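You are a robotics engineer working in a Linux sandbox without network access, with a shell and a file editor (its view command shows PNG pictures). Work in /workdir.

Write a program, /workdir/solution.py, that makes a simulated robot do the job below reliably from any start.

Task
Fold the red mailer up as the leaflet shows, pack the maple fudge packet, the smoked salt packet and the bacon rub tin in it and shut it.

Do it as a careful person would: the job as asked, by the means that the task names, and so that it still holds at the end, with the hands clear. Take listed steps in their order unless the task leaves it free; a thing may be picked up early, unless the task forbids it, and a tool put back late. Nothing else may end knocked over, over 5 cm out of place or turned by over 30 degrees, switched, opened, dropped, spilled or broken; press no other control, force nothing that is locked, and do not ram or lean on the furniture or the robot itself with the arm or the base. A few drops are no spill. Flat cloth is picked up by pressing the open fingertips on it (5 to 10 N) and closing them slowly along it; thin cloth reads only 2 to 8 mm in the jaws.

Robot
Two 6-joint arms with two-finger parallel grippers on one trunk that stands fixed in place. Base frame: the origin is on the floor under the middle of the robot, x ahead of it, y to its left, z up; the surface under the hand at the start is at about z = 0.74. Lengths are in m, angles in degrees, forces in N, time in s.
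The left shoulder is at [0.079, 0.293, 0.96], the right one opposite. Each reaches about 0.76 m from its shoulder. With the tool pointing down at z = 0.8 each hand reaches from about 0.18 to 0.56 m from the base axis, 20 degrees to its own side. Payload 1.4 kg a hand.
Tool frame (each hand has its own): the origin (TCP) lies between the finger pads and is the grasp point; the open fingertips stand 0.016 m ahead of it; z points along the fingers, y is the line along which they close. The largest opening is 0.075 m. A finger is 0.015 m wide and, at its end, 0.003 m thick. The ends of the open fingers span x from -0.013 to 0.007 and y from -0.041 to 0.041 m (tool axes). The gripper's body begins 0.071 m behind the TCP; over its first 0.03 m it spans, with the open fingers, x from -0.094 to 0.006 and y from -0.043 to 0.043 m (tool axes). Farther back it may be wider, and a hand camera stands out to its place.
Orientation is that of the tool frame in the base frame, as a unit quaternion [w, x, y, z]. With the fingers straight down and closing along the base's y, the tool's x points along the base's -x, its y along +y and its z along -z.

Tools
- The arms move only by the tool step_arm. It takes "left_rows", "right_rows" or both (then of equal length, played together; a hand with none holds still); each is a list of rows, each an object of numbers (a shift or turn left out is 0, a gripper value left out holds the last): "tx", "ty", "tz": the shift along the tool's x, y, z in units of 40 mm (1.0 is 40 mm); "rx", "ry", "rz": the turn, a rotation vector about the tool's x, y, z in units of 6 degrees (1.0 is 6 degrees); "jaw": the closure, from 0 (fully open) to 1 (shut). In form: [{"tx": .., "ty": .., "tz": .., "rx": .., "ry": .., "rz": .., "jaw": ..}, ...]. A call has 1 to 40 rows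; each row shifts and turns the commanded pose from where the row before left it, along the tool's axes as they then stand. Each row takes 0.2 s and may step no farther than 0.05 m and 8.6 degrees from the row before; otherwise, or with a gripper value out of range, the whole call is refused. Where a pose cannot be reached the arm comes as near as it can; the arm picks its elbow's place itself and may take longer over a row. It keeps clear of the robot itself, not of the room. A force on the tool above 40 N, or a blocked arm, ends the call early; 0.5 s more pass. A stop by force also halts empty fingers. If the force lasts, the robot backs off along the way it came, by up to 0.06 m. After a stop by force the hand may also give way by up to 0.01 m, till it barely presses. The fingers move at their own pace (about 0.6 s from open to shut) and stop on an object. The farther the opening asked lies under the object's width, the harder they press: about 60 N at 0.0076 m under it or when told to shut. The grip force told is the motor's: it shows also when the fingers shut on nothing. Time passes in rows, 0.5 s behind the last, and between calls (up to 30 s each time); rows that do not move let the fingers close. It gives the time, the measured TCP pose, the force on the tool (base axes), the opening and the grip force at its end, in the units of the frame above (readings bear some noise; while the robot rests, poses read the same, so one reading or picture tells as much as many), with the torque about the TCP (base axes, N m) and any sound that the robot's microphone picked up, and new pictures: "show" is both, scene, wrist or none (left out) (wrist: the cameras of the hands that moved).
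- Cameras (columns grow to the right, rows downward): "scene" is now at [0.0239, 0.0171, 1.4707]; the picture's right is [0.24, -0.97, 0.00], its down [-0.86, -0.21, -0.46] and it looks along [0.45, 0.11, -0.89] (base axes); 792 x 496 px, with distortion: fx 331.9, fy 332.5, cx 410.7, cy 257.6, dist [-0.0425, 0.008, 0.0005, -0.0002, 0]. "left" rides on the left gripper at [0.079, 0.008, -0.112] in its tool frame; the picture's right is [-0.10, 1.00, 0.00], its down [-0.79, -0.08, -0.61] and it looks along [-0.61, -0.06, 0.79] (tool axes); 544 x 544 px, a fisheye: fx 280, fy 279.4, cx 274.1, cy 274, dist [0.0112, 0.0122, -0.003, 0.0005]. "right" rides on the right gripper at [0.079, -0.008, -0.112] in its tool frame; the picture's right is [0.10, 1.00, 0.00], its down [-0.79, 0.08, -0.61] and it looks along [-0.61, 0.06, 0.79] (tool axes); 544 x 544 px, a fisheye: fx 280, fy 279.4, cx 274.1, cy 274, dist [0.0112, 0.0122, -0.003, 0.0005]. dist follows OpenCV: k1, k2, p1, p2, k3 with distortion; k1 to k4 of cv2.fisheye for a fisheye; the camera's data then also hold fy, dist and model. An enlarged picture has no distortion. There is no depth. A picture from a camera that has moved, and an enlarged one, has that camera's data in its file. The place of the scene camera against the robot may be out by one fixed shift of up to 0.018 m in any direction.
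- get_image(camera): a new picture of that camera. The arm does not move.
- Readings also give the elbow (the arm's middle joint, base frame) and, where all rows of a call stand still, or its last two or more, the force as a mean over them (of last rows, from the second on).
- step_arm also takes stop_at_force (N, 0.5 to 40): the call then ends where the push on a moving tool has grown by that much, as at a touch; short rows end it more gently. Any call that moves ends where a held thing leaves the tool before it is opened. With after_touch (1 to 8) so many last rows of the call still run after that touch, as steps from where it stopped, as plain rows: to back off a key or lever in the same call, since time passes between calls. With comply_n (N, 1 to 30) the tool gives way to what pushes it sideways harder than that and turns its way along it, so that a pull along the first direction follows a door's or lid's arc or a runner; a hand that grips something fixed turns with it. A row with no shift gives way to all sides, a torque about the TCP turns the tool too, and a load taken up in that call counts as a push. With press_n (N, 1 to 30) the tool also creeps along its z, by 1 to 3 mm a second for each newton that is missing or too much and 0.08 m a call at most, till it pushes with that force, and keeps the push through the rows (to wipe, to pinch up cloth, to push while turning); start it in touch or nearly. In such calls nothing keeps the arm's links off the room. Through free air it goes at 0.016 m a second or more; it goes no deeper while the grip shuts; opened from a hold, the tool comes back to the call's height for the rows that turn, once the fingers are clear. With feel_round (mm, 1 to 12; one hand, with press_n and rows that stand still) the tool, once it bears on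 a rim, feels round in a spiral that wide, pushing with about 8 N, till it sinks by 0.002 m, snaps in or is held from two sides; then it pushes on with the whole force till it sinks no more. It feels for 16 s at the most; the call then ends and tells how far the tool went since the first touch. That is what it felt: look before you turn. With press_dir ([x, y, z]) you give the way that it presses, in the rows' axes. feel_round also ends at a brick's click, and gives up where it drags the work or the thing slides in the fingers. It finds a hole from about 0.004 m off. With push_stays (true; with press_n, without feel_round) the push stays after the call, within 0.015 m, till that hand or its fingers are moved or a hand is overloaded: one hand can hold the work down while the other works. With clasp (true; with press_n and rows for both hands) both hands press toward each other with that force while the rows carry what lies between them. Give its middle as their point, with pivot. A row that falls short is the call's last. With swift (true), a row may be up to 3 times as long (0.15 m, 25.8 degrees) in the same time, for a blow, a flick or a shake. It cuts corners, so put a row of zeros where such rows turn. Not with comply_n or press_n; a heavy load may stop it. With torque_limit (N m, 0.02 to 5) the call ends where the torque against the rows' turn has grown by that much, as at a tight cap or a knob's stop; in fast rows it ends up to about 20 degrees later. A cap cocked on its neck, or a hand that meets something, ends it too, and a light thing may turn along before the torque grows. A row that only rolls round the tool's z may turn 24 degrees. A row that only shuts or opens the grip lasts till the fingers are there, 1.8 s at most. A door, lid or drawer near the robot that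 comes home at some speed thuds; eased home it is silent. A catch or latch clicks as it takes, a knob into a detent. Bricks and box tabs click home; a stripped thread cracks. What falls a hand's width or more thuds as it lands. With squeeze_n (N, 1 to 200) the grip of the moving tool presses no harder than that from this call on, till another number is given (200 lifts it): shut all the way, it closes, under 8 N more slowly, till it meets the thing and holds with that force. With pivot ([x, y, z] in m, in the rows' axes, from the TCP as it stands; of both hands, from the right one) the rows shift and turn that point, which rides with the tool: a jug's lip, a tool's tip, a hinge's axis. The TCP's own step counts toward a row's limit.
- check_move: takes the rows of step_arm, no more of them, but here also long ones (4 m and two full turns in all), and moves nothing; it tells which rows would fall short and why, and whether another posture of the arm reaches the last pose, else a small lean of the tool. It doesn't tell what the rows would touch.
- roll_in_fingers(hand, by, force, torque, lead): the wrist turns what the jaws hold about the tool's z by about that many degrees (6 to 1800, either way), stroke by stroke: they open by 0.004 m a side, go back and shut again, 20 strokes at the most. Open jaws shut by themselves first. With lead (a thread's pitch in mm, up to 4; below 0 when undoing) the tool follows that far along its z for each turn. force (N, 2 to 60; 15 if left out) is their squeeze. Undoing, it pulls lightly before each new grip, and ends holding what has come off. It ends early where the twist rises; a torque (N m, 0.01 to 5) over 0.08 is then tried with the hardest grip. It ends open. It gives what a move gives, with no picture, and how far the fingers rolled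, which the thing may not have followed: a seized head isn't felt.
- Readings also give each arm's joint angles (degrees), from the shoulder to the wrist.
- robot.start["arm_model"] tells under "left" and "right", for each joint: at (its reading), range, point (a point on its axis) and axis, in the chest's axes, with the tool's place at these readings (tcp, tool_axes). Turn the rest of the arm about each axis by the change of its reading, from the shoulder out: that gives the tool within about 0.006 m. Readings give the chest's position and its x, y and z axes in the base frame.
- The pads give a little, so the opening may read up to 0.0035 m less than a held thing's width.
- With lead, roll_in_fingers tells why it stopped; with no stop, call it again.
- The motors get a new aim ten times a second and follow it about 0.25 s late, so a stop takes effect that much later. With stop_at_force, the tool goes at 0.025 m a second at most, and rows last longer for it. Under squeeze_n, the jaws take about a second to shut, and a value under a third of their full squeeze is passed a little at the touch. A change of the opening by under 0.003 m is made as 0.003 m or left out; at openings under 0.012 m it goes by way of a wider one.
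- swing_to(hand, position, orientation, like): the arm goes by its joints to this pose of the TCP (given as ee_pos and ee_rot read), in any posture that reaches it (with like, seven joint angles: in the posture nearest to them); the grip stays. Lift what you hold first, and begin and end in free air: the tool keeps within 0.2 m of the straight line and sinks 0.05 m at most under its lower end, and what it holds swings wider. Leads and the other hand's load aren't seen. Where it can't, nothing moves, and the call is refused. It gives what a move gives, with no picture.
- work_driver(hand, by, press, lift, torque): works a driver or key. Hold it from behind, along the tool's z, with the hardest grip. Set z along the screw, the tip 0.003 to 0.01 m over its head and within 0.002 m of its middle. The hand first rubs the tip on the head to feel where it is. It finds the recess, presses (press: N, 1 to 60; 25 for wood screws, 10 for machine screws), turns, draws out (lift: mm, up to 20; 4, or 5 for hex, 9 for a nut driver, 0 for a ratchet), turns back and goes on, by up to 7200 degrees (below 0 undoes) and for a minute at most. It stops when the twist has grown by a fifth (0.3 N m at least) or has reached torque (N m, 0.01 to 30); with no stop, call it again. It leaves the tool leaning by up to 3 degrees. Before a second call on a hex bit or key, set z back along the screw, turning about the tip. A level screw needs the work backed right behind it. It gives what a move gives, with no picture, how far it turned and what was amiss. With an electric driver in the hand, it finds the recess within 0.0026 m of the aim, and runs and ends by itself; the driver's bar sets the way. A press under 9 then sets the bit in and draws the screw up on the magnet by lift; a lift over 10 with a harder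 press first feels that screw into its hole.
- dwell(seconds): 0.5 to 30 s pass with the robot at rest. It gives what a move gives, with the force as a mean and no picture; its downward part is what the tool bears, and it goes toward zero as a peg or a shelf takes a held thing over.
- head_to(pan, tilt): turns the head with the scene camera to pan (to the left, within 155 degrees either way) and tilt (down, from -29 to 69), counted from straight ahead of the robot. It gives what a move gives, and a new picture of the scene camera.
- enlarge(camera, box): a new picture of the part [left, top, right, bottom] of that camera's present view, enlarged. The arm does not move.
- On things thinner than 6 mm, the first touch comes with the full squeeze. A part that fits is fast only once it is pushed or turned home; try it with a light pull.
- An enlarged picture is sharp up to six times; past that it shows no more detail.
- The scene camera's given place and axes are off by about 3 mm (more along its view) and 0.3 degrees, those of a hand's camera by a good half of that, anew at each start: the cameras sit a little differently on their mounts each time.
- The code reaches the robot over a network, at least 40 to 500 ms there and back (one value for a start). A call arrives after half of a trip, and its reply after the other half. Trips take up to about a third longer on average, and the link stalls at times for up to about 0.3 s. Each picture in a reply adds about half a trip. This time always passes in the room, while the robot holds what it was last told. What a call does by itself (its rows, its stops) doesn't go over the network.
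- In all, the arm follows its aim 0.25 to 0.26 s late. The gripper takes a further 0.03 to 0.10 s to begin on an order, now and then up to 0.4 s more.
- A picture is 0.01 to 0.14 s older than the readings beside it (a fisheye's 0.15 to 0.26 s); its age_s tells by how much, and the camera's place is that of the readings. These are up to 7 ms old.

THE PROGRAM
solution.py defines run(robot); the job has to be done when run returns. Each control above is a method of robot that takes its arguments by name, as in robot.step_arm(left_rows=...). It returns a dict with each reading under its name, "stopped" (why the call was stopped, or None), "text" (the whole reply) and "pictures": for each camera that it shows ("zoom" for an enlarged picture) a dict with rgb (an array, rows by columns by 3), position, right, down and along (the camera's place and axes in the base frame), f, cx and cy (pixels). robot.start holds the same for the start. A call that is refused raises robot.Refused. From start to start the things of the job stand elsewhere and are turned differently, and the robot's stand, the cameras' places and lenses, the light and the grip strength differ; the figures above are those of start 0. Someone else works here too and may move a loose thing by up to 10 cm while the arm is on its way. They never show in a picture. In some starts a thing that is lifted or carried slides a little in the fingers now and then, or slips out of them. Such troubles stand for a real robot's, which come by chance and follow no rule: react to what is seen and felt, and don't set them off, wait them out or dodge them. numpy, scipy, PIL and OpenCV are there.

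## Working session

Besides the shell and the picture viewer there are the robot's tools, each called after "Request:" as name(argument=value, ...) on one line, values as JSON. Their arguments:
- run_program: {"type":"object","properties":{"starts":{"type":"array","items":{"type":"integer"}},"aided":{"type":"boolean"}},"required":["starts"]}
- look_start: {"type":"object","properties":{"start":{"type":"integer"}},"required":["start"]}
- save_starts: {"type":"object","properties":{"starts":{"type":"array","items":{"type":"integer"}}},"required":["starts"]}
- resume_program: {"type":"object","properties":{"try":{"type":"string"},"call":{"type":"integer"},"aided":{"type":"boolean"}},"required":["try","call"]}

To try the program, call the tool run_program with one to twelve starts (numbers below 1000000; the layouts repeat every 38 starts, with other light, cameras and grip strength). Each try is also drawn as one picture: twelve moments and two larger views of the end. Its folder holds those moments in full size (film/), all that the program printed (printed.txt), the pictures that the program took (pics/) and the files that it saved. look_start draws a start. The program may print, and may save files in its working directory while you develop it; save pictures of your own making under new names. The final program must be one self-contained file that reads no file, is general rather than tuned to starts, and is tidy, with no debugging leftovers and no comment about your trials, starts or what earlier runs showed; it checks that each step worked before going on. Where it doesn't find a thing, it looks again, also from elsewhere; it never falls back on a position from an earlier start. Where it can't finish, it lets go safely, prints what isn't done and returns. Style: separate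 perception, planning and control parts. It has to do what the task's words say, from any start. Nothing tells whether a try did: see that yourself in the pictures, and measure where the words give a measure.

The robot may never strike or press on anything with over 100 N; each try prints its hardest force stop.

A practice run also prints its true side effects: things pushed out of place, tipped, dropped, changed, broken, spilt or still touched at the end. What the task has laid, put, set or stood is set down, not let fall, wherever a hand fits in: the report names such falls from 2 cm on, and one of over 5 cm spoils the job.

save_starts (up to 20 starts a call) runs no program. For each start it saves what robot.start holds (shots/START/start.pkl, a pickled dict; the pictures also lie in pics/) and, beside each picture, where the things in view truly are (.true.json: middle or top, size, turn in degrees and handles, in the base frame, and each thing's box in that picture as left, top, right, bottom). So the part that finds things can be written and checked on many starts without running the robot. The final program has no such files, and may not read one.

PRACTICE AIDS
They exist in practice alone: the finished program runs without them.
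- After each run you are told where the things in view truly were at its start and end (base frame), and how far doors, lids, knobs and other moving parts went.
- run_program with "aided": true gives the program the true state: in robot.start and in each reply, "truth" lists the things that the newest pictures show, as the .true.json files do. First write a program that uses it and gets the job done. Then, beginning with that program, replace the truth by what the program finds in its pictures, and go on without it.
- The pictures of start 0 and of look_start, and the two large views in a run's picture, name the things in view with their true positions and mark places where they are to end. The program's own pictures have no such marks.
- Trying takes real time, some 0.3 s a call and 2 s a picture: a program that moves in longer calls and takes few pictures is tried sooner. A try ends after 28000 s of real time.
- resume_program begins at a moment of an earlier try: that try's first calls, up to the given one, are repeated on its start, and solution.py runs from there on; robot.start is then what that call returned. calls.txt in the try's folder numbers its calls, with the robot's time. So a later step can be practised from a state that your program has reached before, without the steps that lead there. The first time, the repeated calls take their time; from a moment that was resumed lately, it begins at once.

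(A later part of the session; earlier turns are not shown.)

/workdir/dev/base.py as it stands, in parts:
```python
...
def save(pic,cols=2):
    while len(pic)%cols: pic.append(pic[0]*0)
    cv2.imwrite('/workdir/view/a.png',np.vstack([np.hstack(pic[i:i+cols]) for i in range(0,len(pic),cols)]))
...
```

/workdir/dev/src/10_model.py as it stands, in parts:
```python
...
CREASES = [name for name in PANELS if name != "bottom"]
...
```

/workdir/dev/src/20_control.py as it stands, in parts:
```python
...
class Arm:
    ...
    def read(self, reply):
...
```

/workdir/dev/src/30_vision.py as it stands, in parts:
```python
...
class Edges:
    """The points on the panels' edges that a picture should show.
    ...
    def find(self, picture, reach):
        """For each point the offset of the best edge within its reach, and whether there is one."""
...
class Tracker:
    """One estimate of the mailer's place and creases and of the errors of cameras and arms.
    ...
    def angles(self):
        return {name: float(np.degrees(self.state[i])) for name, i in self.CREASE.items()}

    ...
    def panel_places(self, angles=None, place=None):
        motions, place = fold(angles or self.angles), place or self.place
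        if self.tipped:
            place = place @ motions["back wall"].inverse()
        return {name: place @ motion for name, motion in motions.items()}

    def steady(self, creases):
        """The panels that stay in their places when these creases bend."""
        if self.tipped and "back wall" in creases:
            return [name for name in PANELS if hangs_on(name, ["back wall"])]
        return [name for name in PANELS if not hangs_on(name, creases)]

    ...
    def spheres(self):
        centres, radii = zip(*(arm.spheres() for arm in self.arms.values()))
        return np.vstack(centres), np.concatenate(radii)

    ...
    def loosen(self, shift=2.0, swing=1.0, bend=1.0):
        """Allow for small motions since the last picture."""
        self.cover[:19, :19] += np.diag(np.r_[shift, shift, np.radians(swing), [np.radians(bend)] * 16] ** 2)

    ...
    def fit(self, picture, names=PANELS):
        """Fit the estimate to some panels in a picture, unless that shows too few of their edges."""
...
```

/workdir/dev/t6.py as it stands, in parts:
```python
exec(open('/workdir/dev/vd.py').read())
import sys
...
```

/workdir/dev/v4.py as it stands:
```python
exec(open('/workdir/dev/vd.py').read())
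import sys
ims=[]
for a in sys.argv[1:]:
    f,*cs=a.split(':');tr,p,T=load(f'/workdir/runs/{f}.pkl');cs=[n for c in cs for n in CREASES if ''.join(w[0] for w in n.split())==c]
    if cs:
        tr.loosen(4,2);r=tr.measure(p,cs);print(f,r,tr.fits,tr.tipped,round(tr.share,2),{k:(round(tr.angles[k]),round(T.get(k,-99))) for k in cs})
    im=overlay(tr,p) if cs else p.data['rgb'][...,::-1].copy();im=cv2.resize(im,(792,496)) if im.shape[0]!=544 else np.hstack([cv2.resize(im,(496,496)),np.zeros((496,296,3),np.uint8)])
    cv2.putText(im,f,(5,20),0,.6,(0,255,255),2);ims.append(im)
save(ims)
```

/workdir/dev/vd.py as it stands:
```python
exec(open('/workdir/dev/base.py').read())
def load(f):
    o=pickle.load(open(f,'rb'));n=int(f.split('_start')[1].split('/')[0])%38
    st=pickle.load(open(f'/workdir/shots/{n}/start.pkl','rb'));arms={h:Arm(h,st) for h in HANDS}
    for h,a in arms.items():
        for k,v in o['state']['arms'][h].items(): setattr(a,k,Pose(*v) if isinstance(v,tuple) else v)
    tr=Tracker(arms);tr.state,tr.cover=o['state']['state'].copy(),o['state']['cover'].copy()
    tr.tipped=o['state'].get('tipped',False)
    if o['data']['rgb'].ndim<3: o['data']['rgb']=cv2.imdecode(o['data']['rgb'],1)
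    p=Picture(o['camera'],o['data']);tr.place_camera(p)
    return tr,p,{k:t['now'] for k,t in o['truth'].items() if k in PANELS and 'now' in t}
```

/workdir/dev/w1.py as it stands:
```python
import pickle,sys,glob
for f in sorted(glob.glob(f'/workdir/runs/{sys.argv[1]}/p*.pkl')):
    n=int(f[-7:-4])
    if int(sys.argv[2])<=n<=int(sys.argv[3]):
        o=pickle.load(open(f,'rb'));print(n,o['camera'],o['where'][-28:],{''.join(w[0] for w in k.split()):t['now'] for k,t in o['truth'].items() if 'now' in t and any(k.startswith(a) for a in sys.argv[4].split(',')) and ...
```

```bash
cd /workdir/runs; grep -v 'journey\|fit ' 056_start433/log.txt | sed -n '/=== front/,$p' | cut -c1-150 | head -40; grep -h 'lifted' 056*/log.txt | cut -c1-100
```

```text
=== front call 91
[92 189s]   measured fw~52 bw~-1 | 
[92 189s] raise the back wall
[101 205s] carried 1 32 3 to [390.   0.   0.] -112
[102 205s]   measured  | fw=88 at[ 377.   -7. -112.    0.]
[104 210s]   overbent: fw=142 lfe=-10 rfe=-10 rerr[1. 8. 2.]
[107 222s]   measured  | fw=92 lfe=-1 rfe=-1 at[ 369.   -1. -113.    0.]
[112 234s]   tipped: fw=83 bw=33 at[ 377.   -4. -113.   33.] rerr[2. 6. 2.]
[120 258s]   measured fw~89 bw~10 tipped | bw=11 at[ 363.    3. -112.   11.]
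[120 258s] raise the back wall
[124 268s]   measured  | at[ 362.    3. -112.    0.]
[129 283s]   lifted: bw=14 rlw=19 rerr[  3. -12.  -8.]
[136 306s]   measured fw~88 bw~13 tipped | at[ 366.    3. -111.   15.]
[136 306s] raise the back wall
[140 317s]   measured  | at[ 364.    4. -111.    0.]
[145 331s]   lifted: rlw=22 rerr[  2. -12.  -6.]
[152 355s]   measured fw~88 bw~14 tipped | at[ 366.    3. -111.   16.]
[152 355s] raise the back wall
[156 365s]   measured  | at[ 364.    4. -111.    0.]
[161 379s]   lifted:  rerr[  1. -12.  -5.]
[168 403s]   measured fw~88 bw~15 tipped | at[ 367.    3. -111.   16.]
[168 403s] raise the back wall
[172 414s]   measured  | at[ 364.    4. -111.    0.]
[177 428s]   lifted:  rerr[  1. -12.  -5.]
[184 452s]   measured fw~88 bw~15 tipped | bw=17 at[ 367.    3. -111.   17.]
[184 452s] raise the back wall
[188 462s]   measured  | at[ 365.    4. -111.    0.]
[193 476s]   lifted:  rerr[  0. -10.  -6.]
[200 500s]   measured fw~88 bw~15 tipped | at[ 368.    3. -111.   16.]
[200 500s] raise the back wall
[204 510s]   measured  | at[ 365.    4. -112.    0.]
[209 524s]   lifted:  rerr[  0. -13.  -5.]
[216 548s]   measured fw~88 bw~16 tipped | at[ 368.    3. -112.   17.]
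[216 548s] raise the back wall
[220 558s]   measured  | at[ 366.    4. -112.    0.]
[225 572s]   lifted:  rerr[  1. -12.  -4.]
[232 596s]   measured fw~88 bw~16 tipped | at[ 368.    3. -112.   17.]
FAILURE could not raise the back wall
[233 596s]   end real 1270 cpu 38: 
[136 306s]   lifted: bw=80 l=6 rlw=22 rerr[ 3. -3. -4.]
[105 260s]   lifted: bw=77 l=6 rlw=21 rerr[ 4. -3. -8.]
[94 204s]   lifted: bw=77 l=6 rlw=20 rerr[ 3. -2. -6.]
[113 297s]   lifted: bw=78 l=6 rlw=26 rerr[ 3. -3. -9.]
[111 287s]   lifted: bw=80 l=6 rlw=22 rerr[ 3. -6. -7.]
[121 289s]   lifted: bw=80 l=6 rlw=20 rerr[ 3. -6. -8.]
[117 287s]   lifted: bw=77 l=6 rlw=27 rerr[  4.  -4. -11.]
[193 390s]   lifted: bw=80 l=6 rlw=21 rerr[ 3. -3. -5.]
[105 228s]   lifted: bw=79 l=6 rlw=21 rerr[ 5. -2. -8.]
[129 283s]   lifted: bw=14 rlw=19 rerr[  3. -12.  -8.]
[145 331s]   lifted: rlw=22 rerr[  2. -12.  -6.]
[161 379s]   lifted:  rerr[  1. -12.  -5.]
[177 428s]   lifted:  rerr[  1. -12.  -5.]
[193 476s]   lifted:  rerr[  0. -10.  -6.]
[209 524s]   lifted:  rerr[  0. -13.  -5.]
[225 572s]   lifted:  rerr[  1. -12.  -4.]
```

```bash
cd /workdir/dev; python w1.py 056_start433 120 146 'right lid,back wall'; python v4.py 056_start433/p127:rlw 056_start433/p129 056_start433/p143:rlw 056_start394/p103:rlw; ls ../runs/056_start433/film | head -20
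```

```text
120 scene fold_back_wall>measured {}
122 left lift_back_wall>press>come_to {'bw': 11.2}
124 scene old_back_wall>lift_back_wall {'bw': 11.2}
126 right _wall>lift_back_wall>come_to {'bw': 11.2, 'rlw': 0.2}
129 scene ack_wall>lift_back_wall>note {'bw': 14.4, 'rlw': 18.6}
136 scene fold_back_wall>measured {}
138 left lift_back_wall>press>come_to {'bw': 15.6}
140 scene old_back_wall>lift_back_wall {'bw': 15.7}
142 right _wall>lift_back_wall>come_to {'bw': 15.7, 'rlw': 18.6}
145 scene ack_wall>lift_back_wall>note {'bw': 15.4, 'rlw': 22.5}
00_0s.png
01_22s.png
02_41s.png
03_74s.png
04_96s.png
05_147s.png
06_181s.png
07_247s.png
08_317s.png
09_452s.png
10_534s.png
11_598s.pngTraceback (most recent call last):
  File "/workdir/dev/v4.py", line 5, in <module>
    f,*cs=a.split(':');tr,p,T=load(f'/workdir/runs/{f}.pkl');cs=[n for c in cs for n in CREASES if ''.join(w[0] for w in n.split())==c]
                              ~~~~^^^^^^^^^^^^^^^^^^^^^^^^^^
  File "<string>", line 3, in load
FileNotFoundError: [Errno 2] No such file or directory: '/workdir/runs/056_start433/p127.pkl'
```

View /workdir/view/a.png

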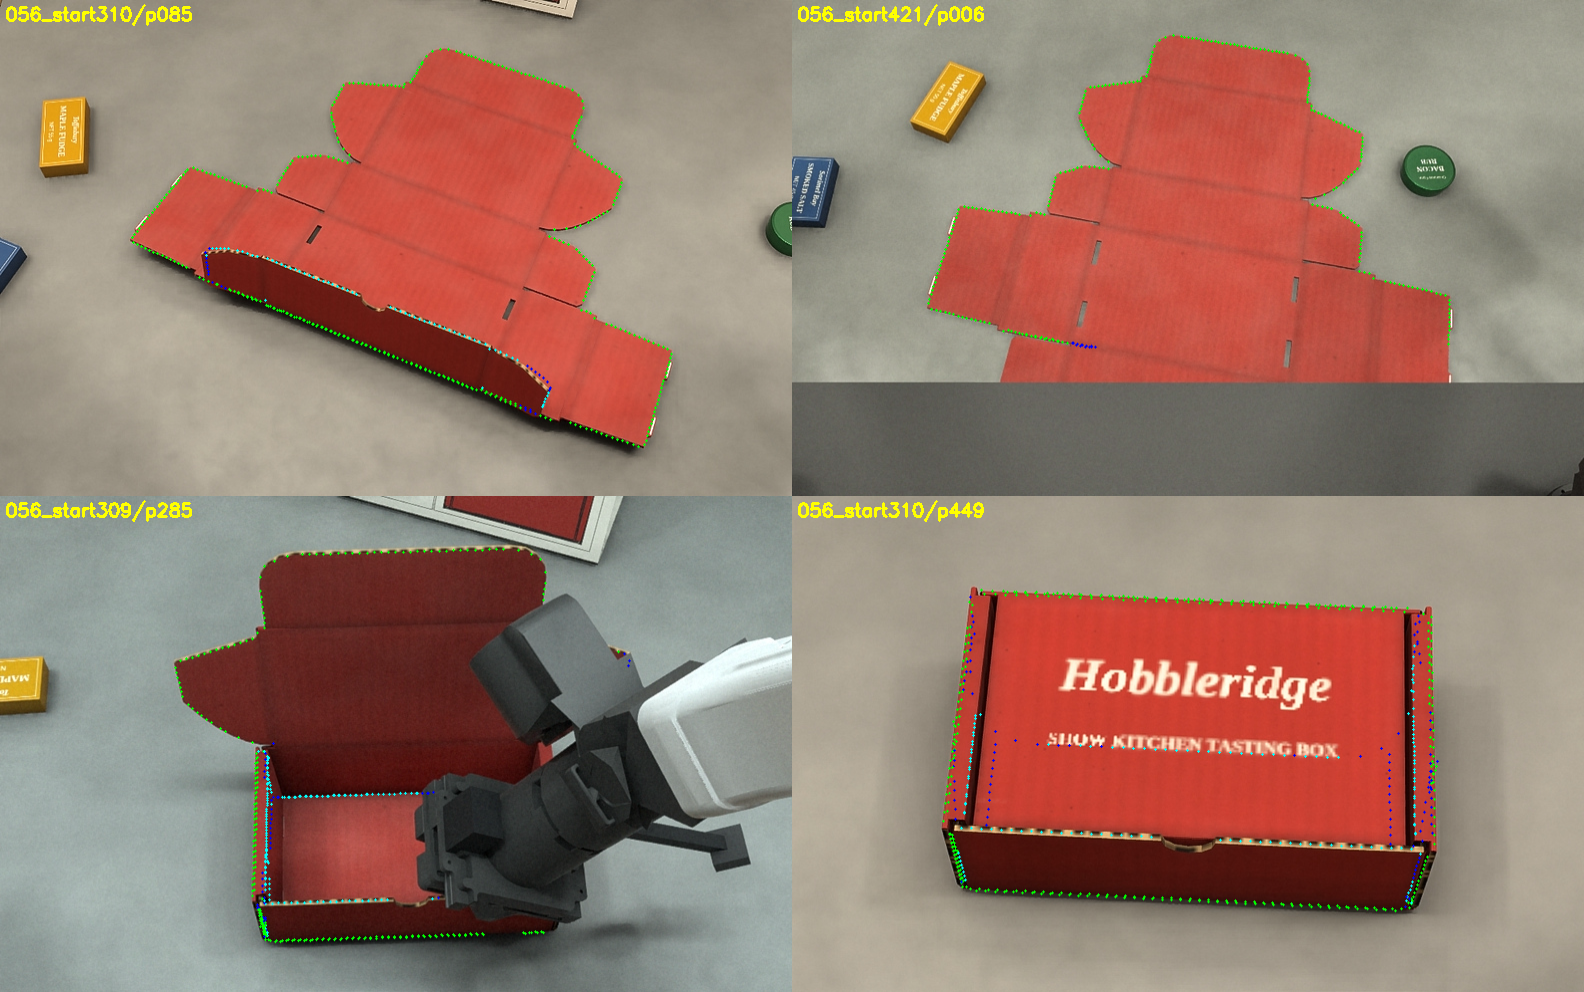

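```bash
cd /workdir/dev; grep -v 'journey' ../runs/056_start350/log.txt | tail -22 | cut -c1-150; sed -n 1,75p src/35_sight.py
```

```text
[312 796s] fold the left side
[313 796s]   measured low~90 lwt~58(TRUE 81) liw~132 rwt~93(TRUE 82) | lwt=81 liw=99
[319 811s]   pinched 8.6: at[376. -32. -89.   0.]
[323 818s]   stroked 8.6 z9: 
   STOPPED 324 fold_side>squeeze_wall>move>move stopped in row 1 (left hand): the force on the tool passed its limit a [0.9, 2.4, 6.1] [-0.2, 0.3, 0.2
While trying to fold the left side: stopped in row 1 (left hand): the force on the tool passed its limit at 41 N (the readings are from after the stop
[326 828s] fold the left side
[327 828s]   measured low~90 lwt~59(TRUE 82) liw~132 rwt~93(TRUE 82) | 
[333 844s]   pinched 8.6: at[375. -36. -90.   0.]
[337 850s]   stroked 8.8 z10: 
   STOPPED 338 fold_side>squeeze_wall>move>move stopped in row 1 (left hand): the force on the tool passed its limit a [0.0, 1.1, 6.2] [-0.6, 0.1, -0.
While trying to fold the left side: stopped in row 1 (left hand): the force on the tool passed its limit at 40 N (the readings are from after the stop
[340 861s] fold the left side
[341 861s]   measured low~91 lwt~59(TRUE 82) liw~132 rwt~93(TRUE 82) | at[373. -32. -90.   0.]
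[347 875s]   pinched 8.8: at[373. -38. -91.   0.]
[351 882s]   stroked 8.8 z10: 
[356 894s]   measured low~90 liw~96 rwt~93(TRUE 82) | at[372. -33. -91.   0.]
[361 906s]   pressed 0 -2: lwt=95 liw=86 lerr[  1. -10.  -9.]
[365 915s]   pressed -24 -2: 
[369 923s]   pressed 24 -2:  lerr[  2. -10. -10.]
FAILURE could not fold the left side
[374 933s]   end real 2443 cpu 73: 
class Grid:
    """Square cells on a level plane; the rows run along x and the columns along y."""

    def __init__(self, origin, shape, cell, height=0.0):
        self.origin, self.shape, self.cell, self.height = np.asarray(origin, float), shape, cell, height
        rows, columns = np.indices(shape)
        self.points = np.dstack([origin[0] + cell * rows, origin[1] + cell * columns, np.full(shape, height)])

    def cells(self, points):
        """The rows and columns of the cells nearest to these points."""
        index = np.round((points[..., :2] - self.origin) / self.cell).astype(int)
        return tuple(np.moveaxis(np.clip(index, 0, np.array(self.shape) - 1), -1, 0))

    def mask(self, polygons):
        mask = np.zeros(self.shape, np.uint8)
        for polygon in polygons:
            corners = (polygon[:, :2] - self.origin) / self.cell
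            cv2.fillPoly(mask, [np.round(corners[:, ::-1] * 16).astype(np.int32)], 1, shift=4)
        return mask

    def shadow(self, eye, points):
        """Where the eye sees these points on the plane."""
        return eye + (points - eye) * ((eye[2] - self.height) / (eye[2] - points[:, 2:]))

    def view(self, picture, image):
        return picture.sample(image, picture.project(self.points))

    def seen(self, picture, spheres):
        """Which cells the picture shows, clear of the arms."""
        hidden = hidden_by(spheres, picture.pose.p, self.points[::2, ::2].reshape(-1, 3))
        hidden = hidden.reshape(self.shape[0] // 2, -1).repeat(2, 0).repeat(2, 1)
        return picture.contains(picture.project(self.points)) & ~hidden

    def distances(self, mask):
        """How far each cell lies from the mask."""
        return cv2.distanceTransform((mask == 0).astype(np.uint8), cv2.DIST_L2, 5).clip(0, 1000) * self.cell


BENCH = Grid((-100, -800), (290, 400), 4.0)


def disc(radius):
    return cv2.getStructuringElement(cv2.MORPH_ELLIPSE, (2 * radius + 1, 2 * radius + 1))


def convex(points):
    """The corners of the convex hull of these points, going by x and y."""
    return points[cv2.convexHull(points[:, :2].astype(np.float32), returnPoints=False)[:, 0]]


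def mailer_mask(grid, eye, places):
    """The cells that the mailer's panels at these places hide from the eye."""
    outlines = [place(PANELS[name].outline) for name, place in places.items()]
    return cv2.morphologyEx(grid.mask([grid.shadow(eye, outline) for outline in outlines]), cv2.MORPH_CLOSE, disc(1))


def item_mask(grid, eye, item, place):
    """The cells that an item hides from the eye."""
    corners = place(np.vstack([item.outline, item.outline + Item.HEIGHT * Z]))
    return grid.mask([convex(grid.shadow(eye, corners))])


def match_mailer(picture, tracker, around, swings, radius):
    """Where the mailer's outline, turned by one of the swings, best fits the red in a picture."""
    evidence = np.where(BENCH.view(picture, picture.redness) > RED, 1, -1) * BENCH.seen(picture, tracker.spheres())
    best = (-1.0, around)
    for swing in swings:
        place = Pose.flat(*around.p[:2], around.yaw + swing)
        inside = mailer_mask(BENCH, picture.pose.p, tracker.panel_places(place=place))
        fringe = cv2.dilate(inside, disc(5))
        left, top, width, height = cv2.boundingRect(fringe)
        template = (2.0 * inside - fringe)[top:top + height, left:left + width]
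        scores = cv2.matchTemplate(evidence.astype(np.float32), template.astype(np.float32), cv2.TM_CCORR) / fringe.sum()
        rows, columns = np.indices(scores.shape)
        scores[np.hypot(rows - top, columns - left) * BENCH.cell > radius] = -1
```

```bash
cd /workdir/dev; grep -v 'journey' ../runs/056_start350/log.txt | sed -n '/=== side_r/,/^\[312/p' | cut -c1-170; grep -h 'TEXT' ../runs/05[3-6]*/log.txt ../runs/06*/log.txt | sed 's/TEXT [0-9]* //' | cut -c1-60 | sort | uniq -c
```

```text
=== side_r call 248
   fit 249 scene 0.28 fold_side>lid_clears
   fit 251 scene 0.55 fold_side>lid_clears
   fit 253 scene 0.55 fold_side>lid_clears
[253 666s]   measured bw~89 l~-5 lfe~95(TRUE 84) llw~-0 rwt~92(TRUE 82) | lfe=84 rwt=82 riw=98 at[366.  23. -90.   0.]
[253 666s] fold the left side
[254 666s]   measured lfe~95(TRUE 84) low~0 liw~-4 rwt~93(TRUE 82) | 
[255 666s]   measured fw~89 lfe~95(TRUE 84) rwt~93(TRUE 82) | 
[264 695s] carried 1 50 3 to [400.   0.   0.] -90
[265 695s]   measured lfe~95(TRUE 84) rwt~93(TRUE 82) | fw=91 at[404.   0. -90.   0.]
[272 711s]   wedged: low=5 at[394.  -4. -89.   3.]
[274 717s]   outer up: lfe=90 low=90 lwt=5 liw=4 lerr[ 8. -3.  4.]
[276 722s]   half rolled: low=87 lwt=93 liw=18 lerr[ -6. -13. -10.]
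[278 726s]   rolled: fw=88 lwt=96 liw=65 lerr[11. -7.  5.]
[280 730s]   pinched 8.6: low=90 lwt=70 liw=110 lerr[  1. -10.  -2.]
[283 736s]   stroked 8.6 z7:  lerr[ -0. -20.  -7.]
   STOPPED 284 fold_side>squeeze_wall>move>move stopped in row 1 (left hand): the force on the tool passed its limit a [-1.4, 0.6, 5.3] [-1.8, -0.6, 1.6]
While trying to fold the left side: stopped in row 1 (left hand): the force on the tool passed its limit at 40 N (the readings are from after the stop); the commanded pos
[289 754s] fold the left side
   fit 290 scene 0.28 fold_side
   fit 292 scene 0.43 fold_side
   fit 294 scene 0.54 fold_side
While trying to fold the left side: the mailer is not to be seen
[294 754s] fold the left side
   fit 295 scene 0.45 fold_side
   fit 297 scene 0.51 fold_side
[299 754s]   measured low~90 lwt~55(TRUE 77) liw~127 rbe~99(TRUE 90) rwt~93(TRUE 82) | lwt=77 liw=102 at[377. -25. -88.   0.]
[305 779s]   pinched 8.6:  lerr[-0. -8. -4.] rerr[3. 0. 6.]
[309 786s]   stroked 8.6 z7:  lerr[ -2. -16.  -7.] rerr[3. 0. 6.]
   STOPPED 310 fold_side>squeeze_wall>move>move stopped in row 1 (left hand): the force on the tool passed its limit a [-1.0, 2.4, 6.5] [-0.9, 0.1, 0.6]
While trying to fold the left side: stopped in row 1 (left hand): the force on the tool passed its limit at 40 N (the readings are from after the stop); the commanded pos
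[312 796s] fold the left side
     17    heard: click, click
      9    left hand out of reach, approached as far as the arm can:
     11    right hand out of reach, approached as far as the arm can
      1    the left forearm leant on something, up to 6 N
      1    the left forearm leant on something, up to 7 N
      1    the left forearm leant on something, up to 9 N
      1    the right forearm leant on something, up to 11 N
      1    the right forearm leant on something, up to 7 N
      2    the right forearm leant on something, up to 8 N
      1    the right forearm leant on something, up to 9 N
```

```bash
cd /workdir/dev; grep -n 'def overlay' -A12 base.py; cat > v5.py <<'E'
exec(open('/workdir/dev/vd.py').read())
import sys
ims=[]
for a in sys.argv[1:]:
    f,*cs=a.split(':');tr,p,T=load(f'/workdir/runs/{f}.pkl');cs=[n for c in cs for n in CREASES if ''.join(w[0] for w in n.split())==c]
    Tracker.ENOUGH=.2;tr.loosen();tr.fit(p,tr.steady(cs));print(f,round(tr.share,2),{''.join(w[0] for w in k.split()):(round(v),round(T.get(k,-99))) for k,v in tr.angles.items() if abs(v-T.get(k,v))>4})
    e=Edges(p,tr.panel_places(),tr.spheres(),tr.steady(cs));o,fd=e.find(p,np.clip(2.5*e.noise,2,50));im=p.data['rgb'][...,::-1].copy()
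    for px,ok,d in zip(e.pixels,fd&(abs(o)<2*e.noise),e.distinct):
        if d: cv2.circle(im,tuple(int(round(v)) for v in px),1,(0,255,0) if ok else (255,0,0),-1)
    ims.append(cv2.resize(im,(792,496)) if im.shape[0]!=544 else np.hstack([cv2.resize(im,(496,496)),np.zeros((496,296,3),np.uint8)]))
save(ims)
E
python v5.py 056_start350/p253:bw:l 056_start350/p294:low 056_start350/p299:low 056_start350/p313:low
```

```text
25:def overlay(tr,pic):
26-    e=Edges(pic,tr.panel_places(),tr.spheres());o=pic.data['rgb'][...,::-1].copy()
27-    if len(e.points):
28-        off,f=e.find(pic,np.full(len(e.points),3.))
29-        for p,g,r in zip(e.pixels,f,~e.border): cv2.circle(o,tuple(p.round().astype(int).tolist()),1,((255,255,0) if r else (0,255,0)) if g else (255,0,0),-1)
30-    return o
31-
32-exec(open('/workdir/dev/src/40_paths.py').read());exec(open('/workdir/dev/src/45_room.py').read())
33-def E2(title,angles,xcs=(335,400),pic=None,yc=0,dyaw=0,tilt=None,lim=14,**ways):
34-    """ways: left=Way,right=Way in the box frame"""
35-    s=title+':'
36-    for xc in xcs:
37-        box=Pose.flat(xc,yc,-90+dyaw);qs={};ws={};s+=f'  [{xc}]'
056_start350/p253 0.84 {'lfe': (95, 84), 'rfe': (94, 90), 'rbe': (97, 90), 'rwt': (92, 82), 'riw': (93, 98)}
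056_start350/p294 0.86 {'lfe': (94, 90), 'low': (50, 90), 'lwt': (50, 77), 'liw': (50, 102), 'rfe': (95, 90), 'rbe': (98, 90), 'rwt': (93, 82)}
056_start350/p299 0.88 {'lfe': (95, 90), 'low': (50, 90), 'lwt': (50, 77), 'liw': (50, 102), 'rfe': (96, 90), 'rbe': (99, 90), 'rwt': (94, 82)}
056_start350/p313 0.86 {'lfe': (95, 90), 'lwt': (56, 81), 'liw': (127, 99), 'rfe': (96, 90), 'rbe': (99, 90), 'rwt': (93, 82)}
```

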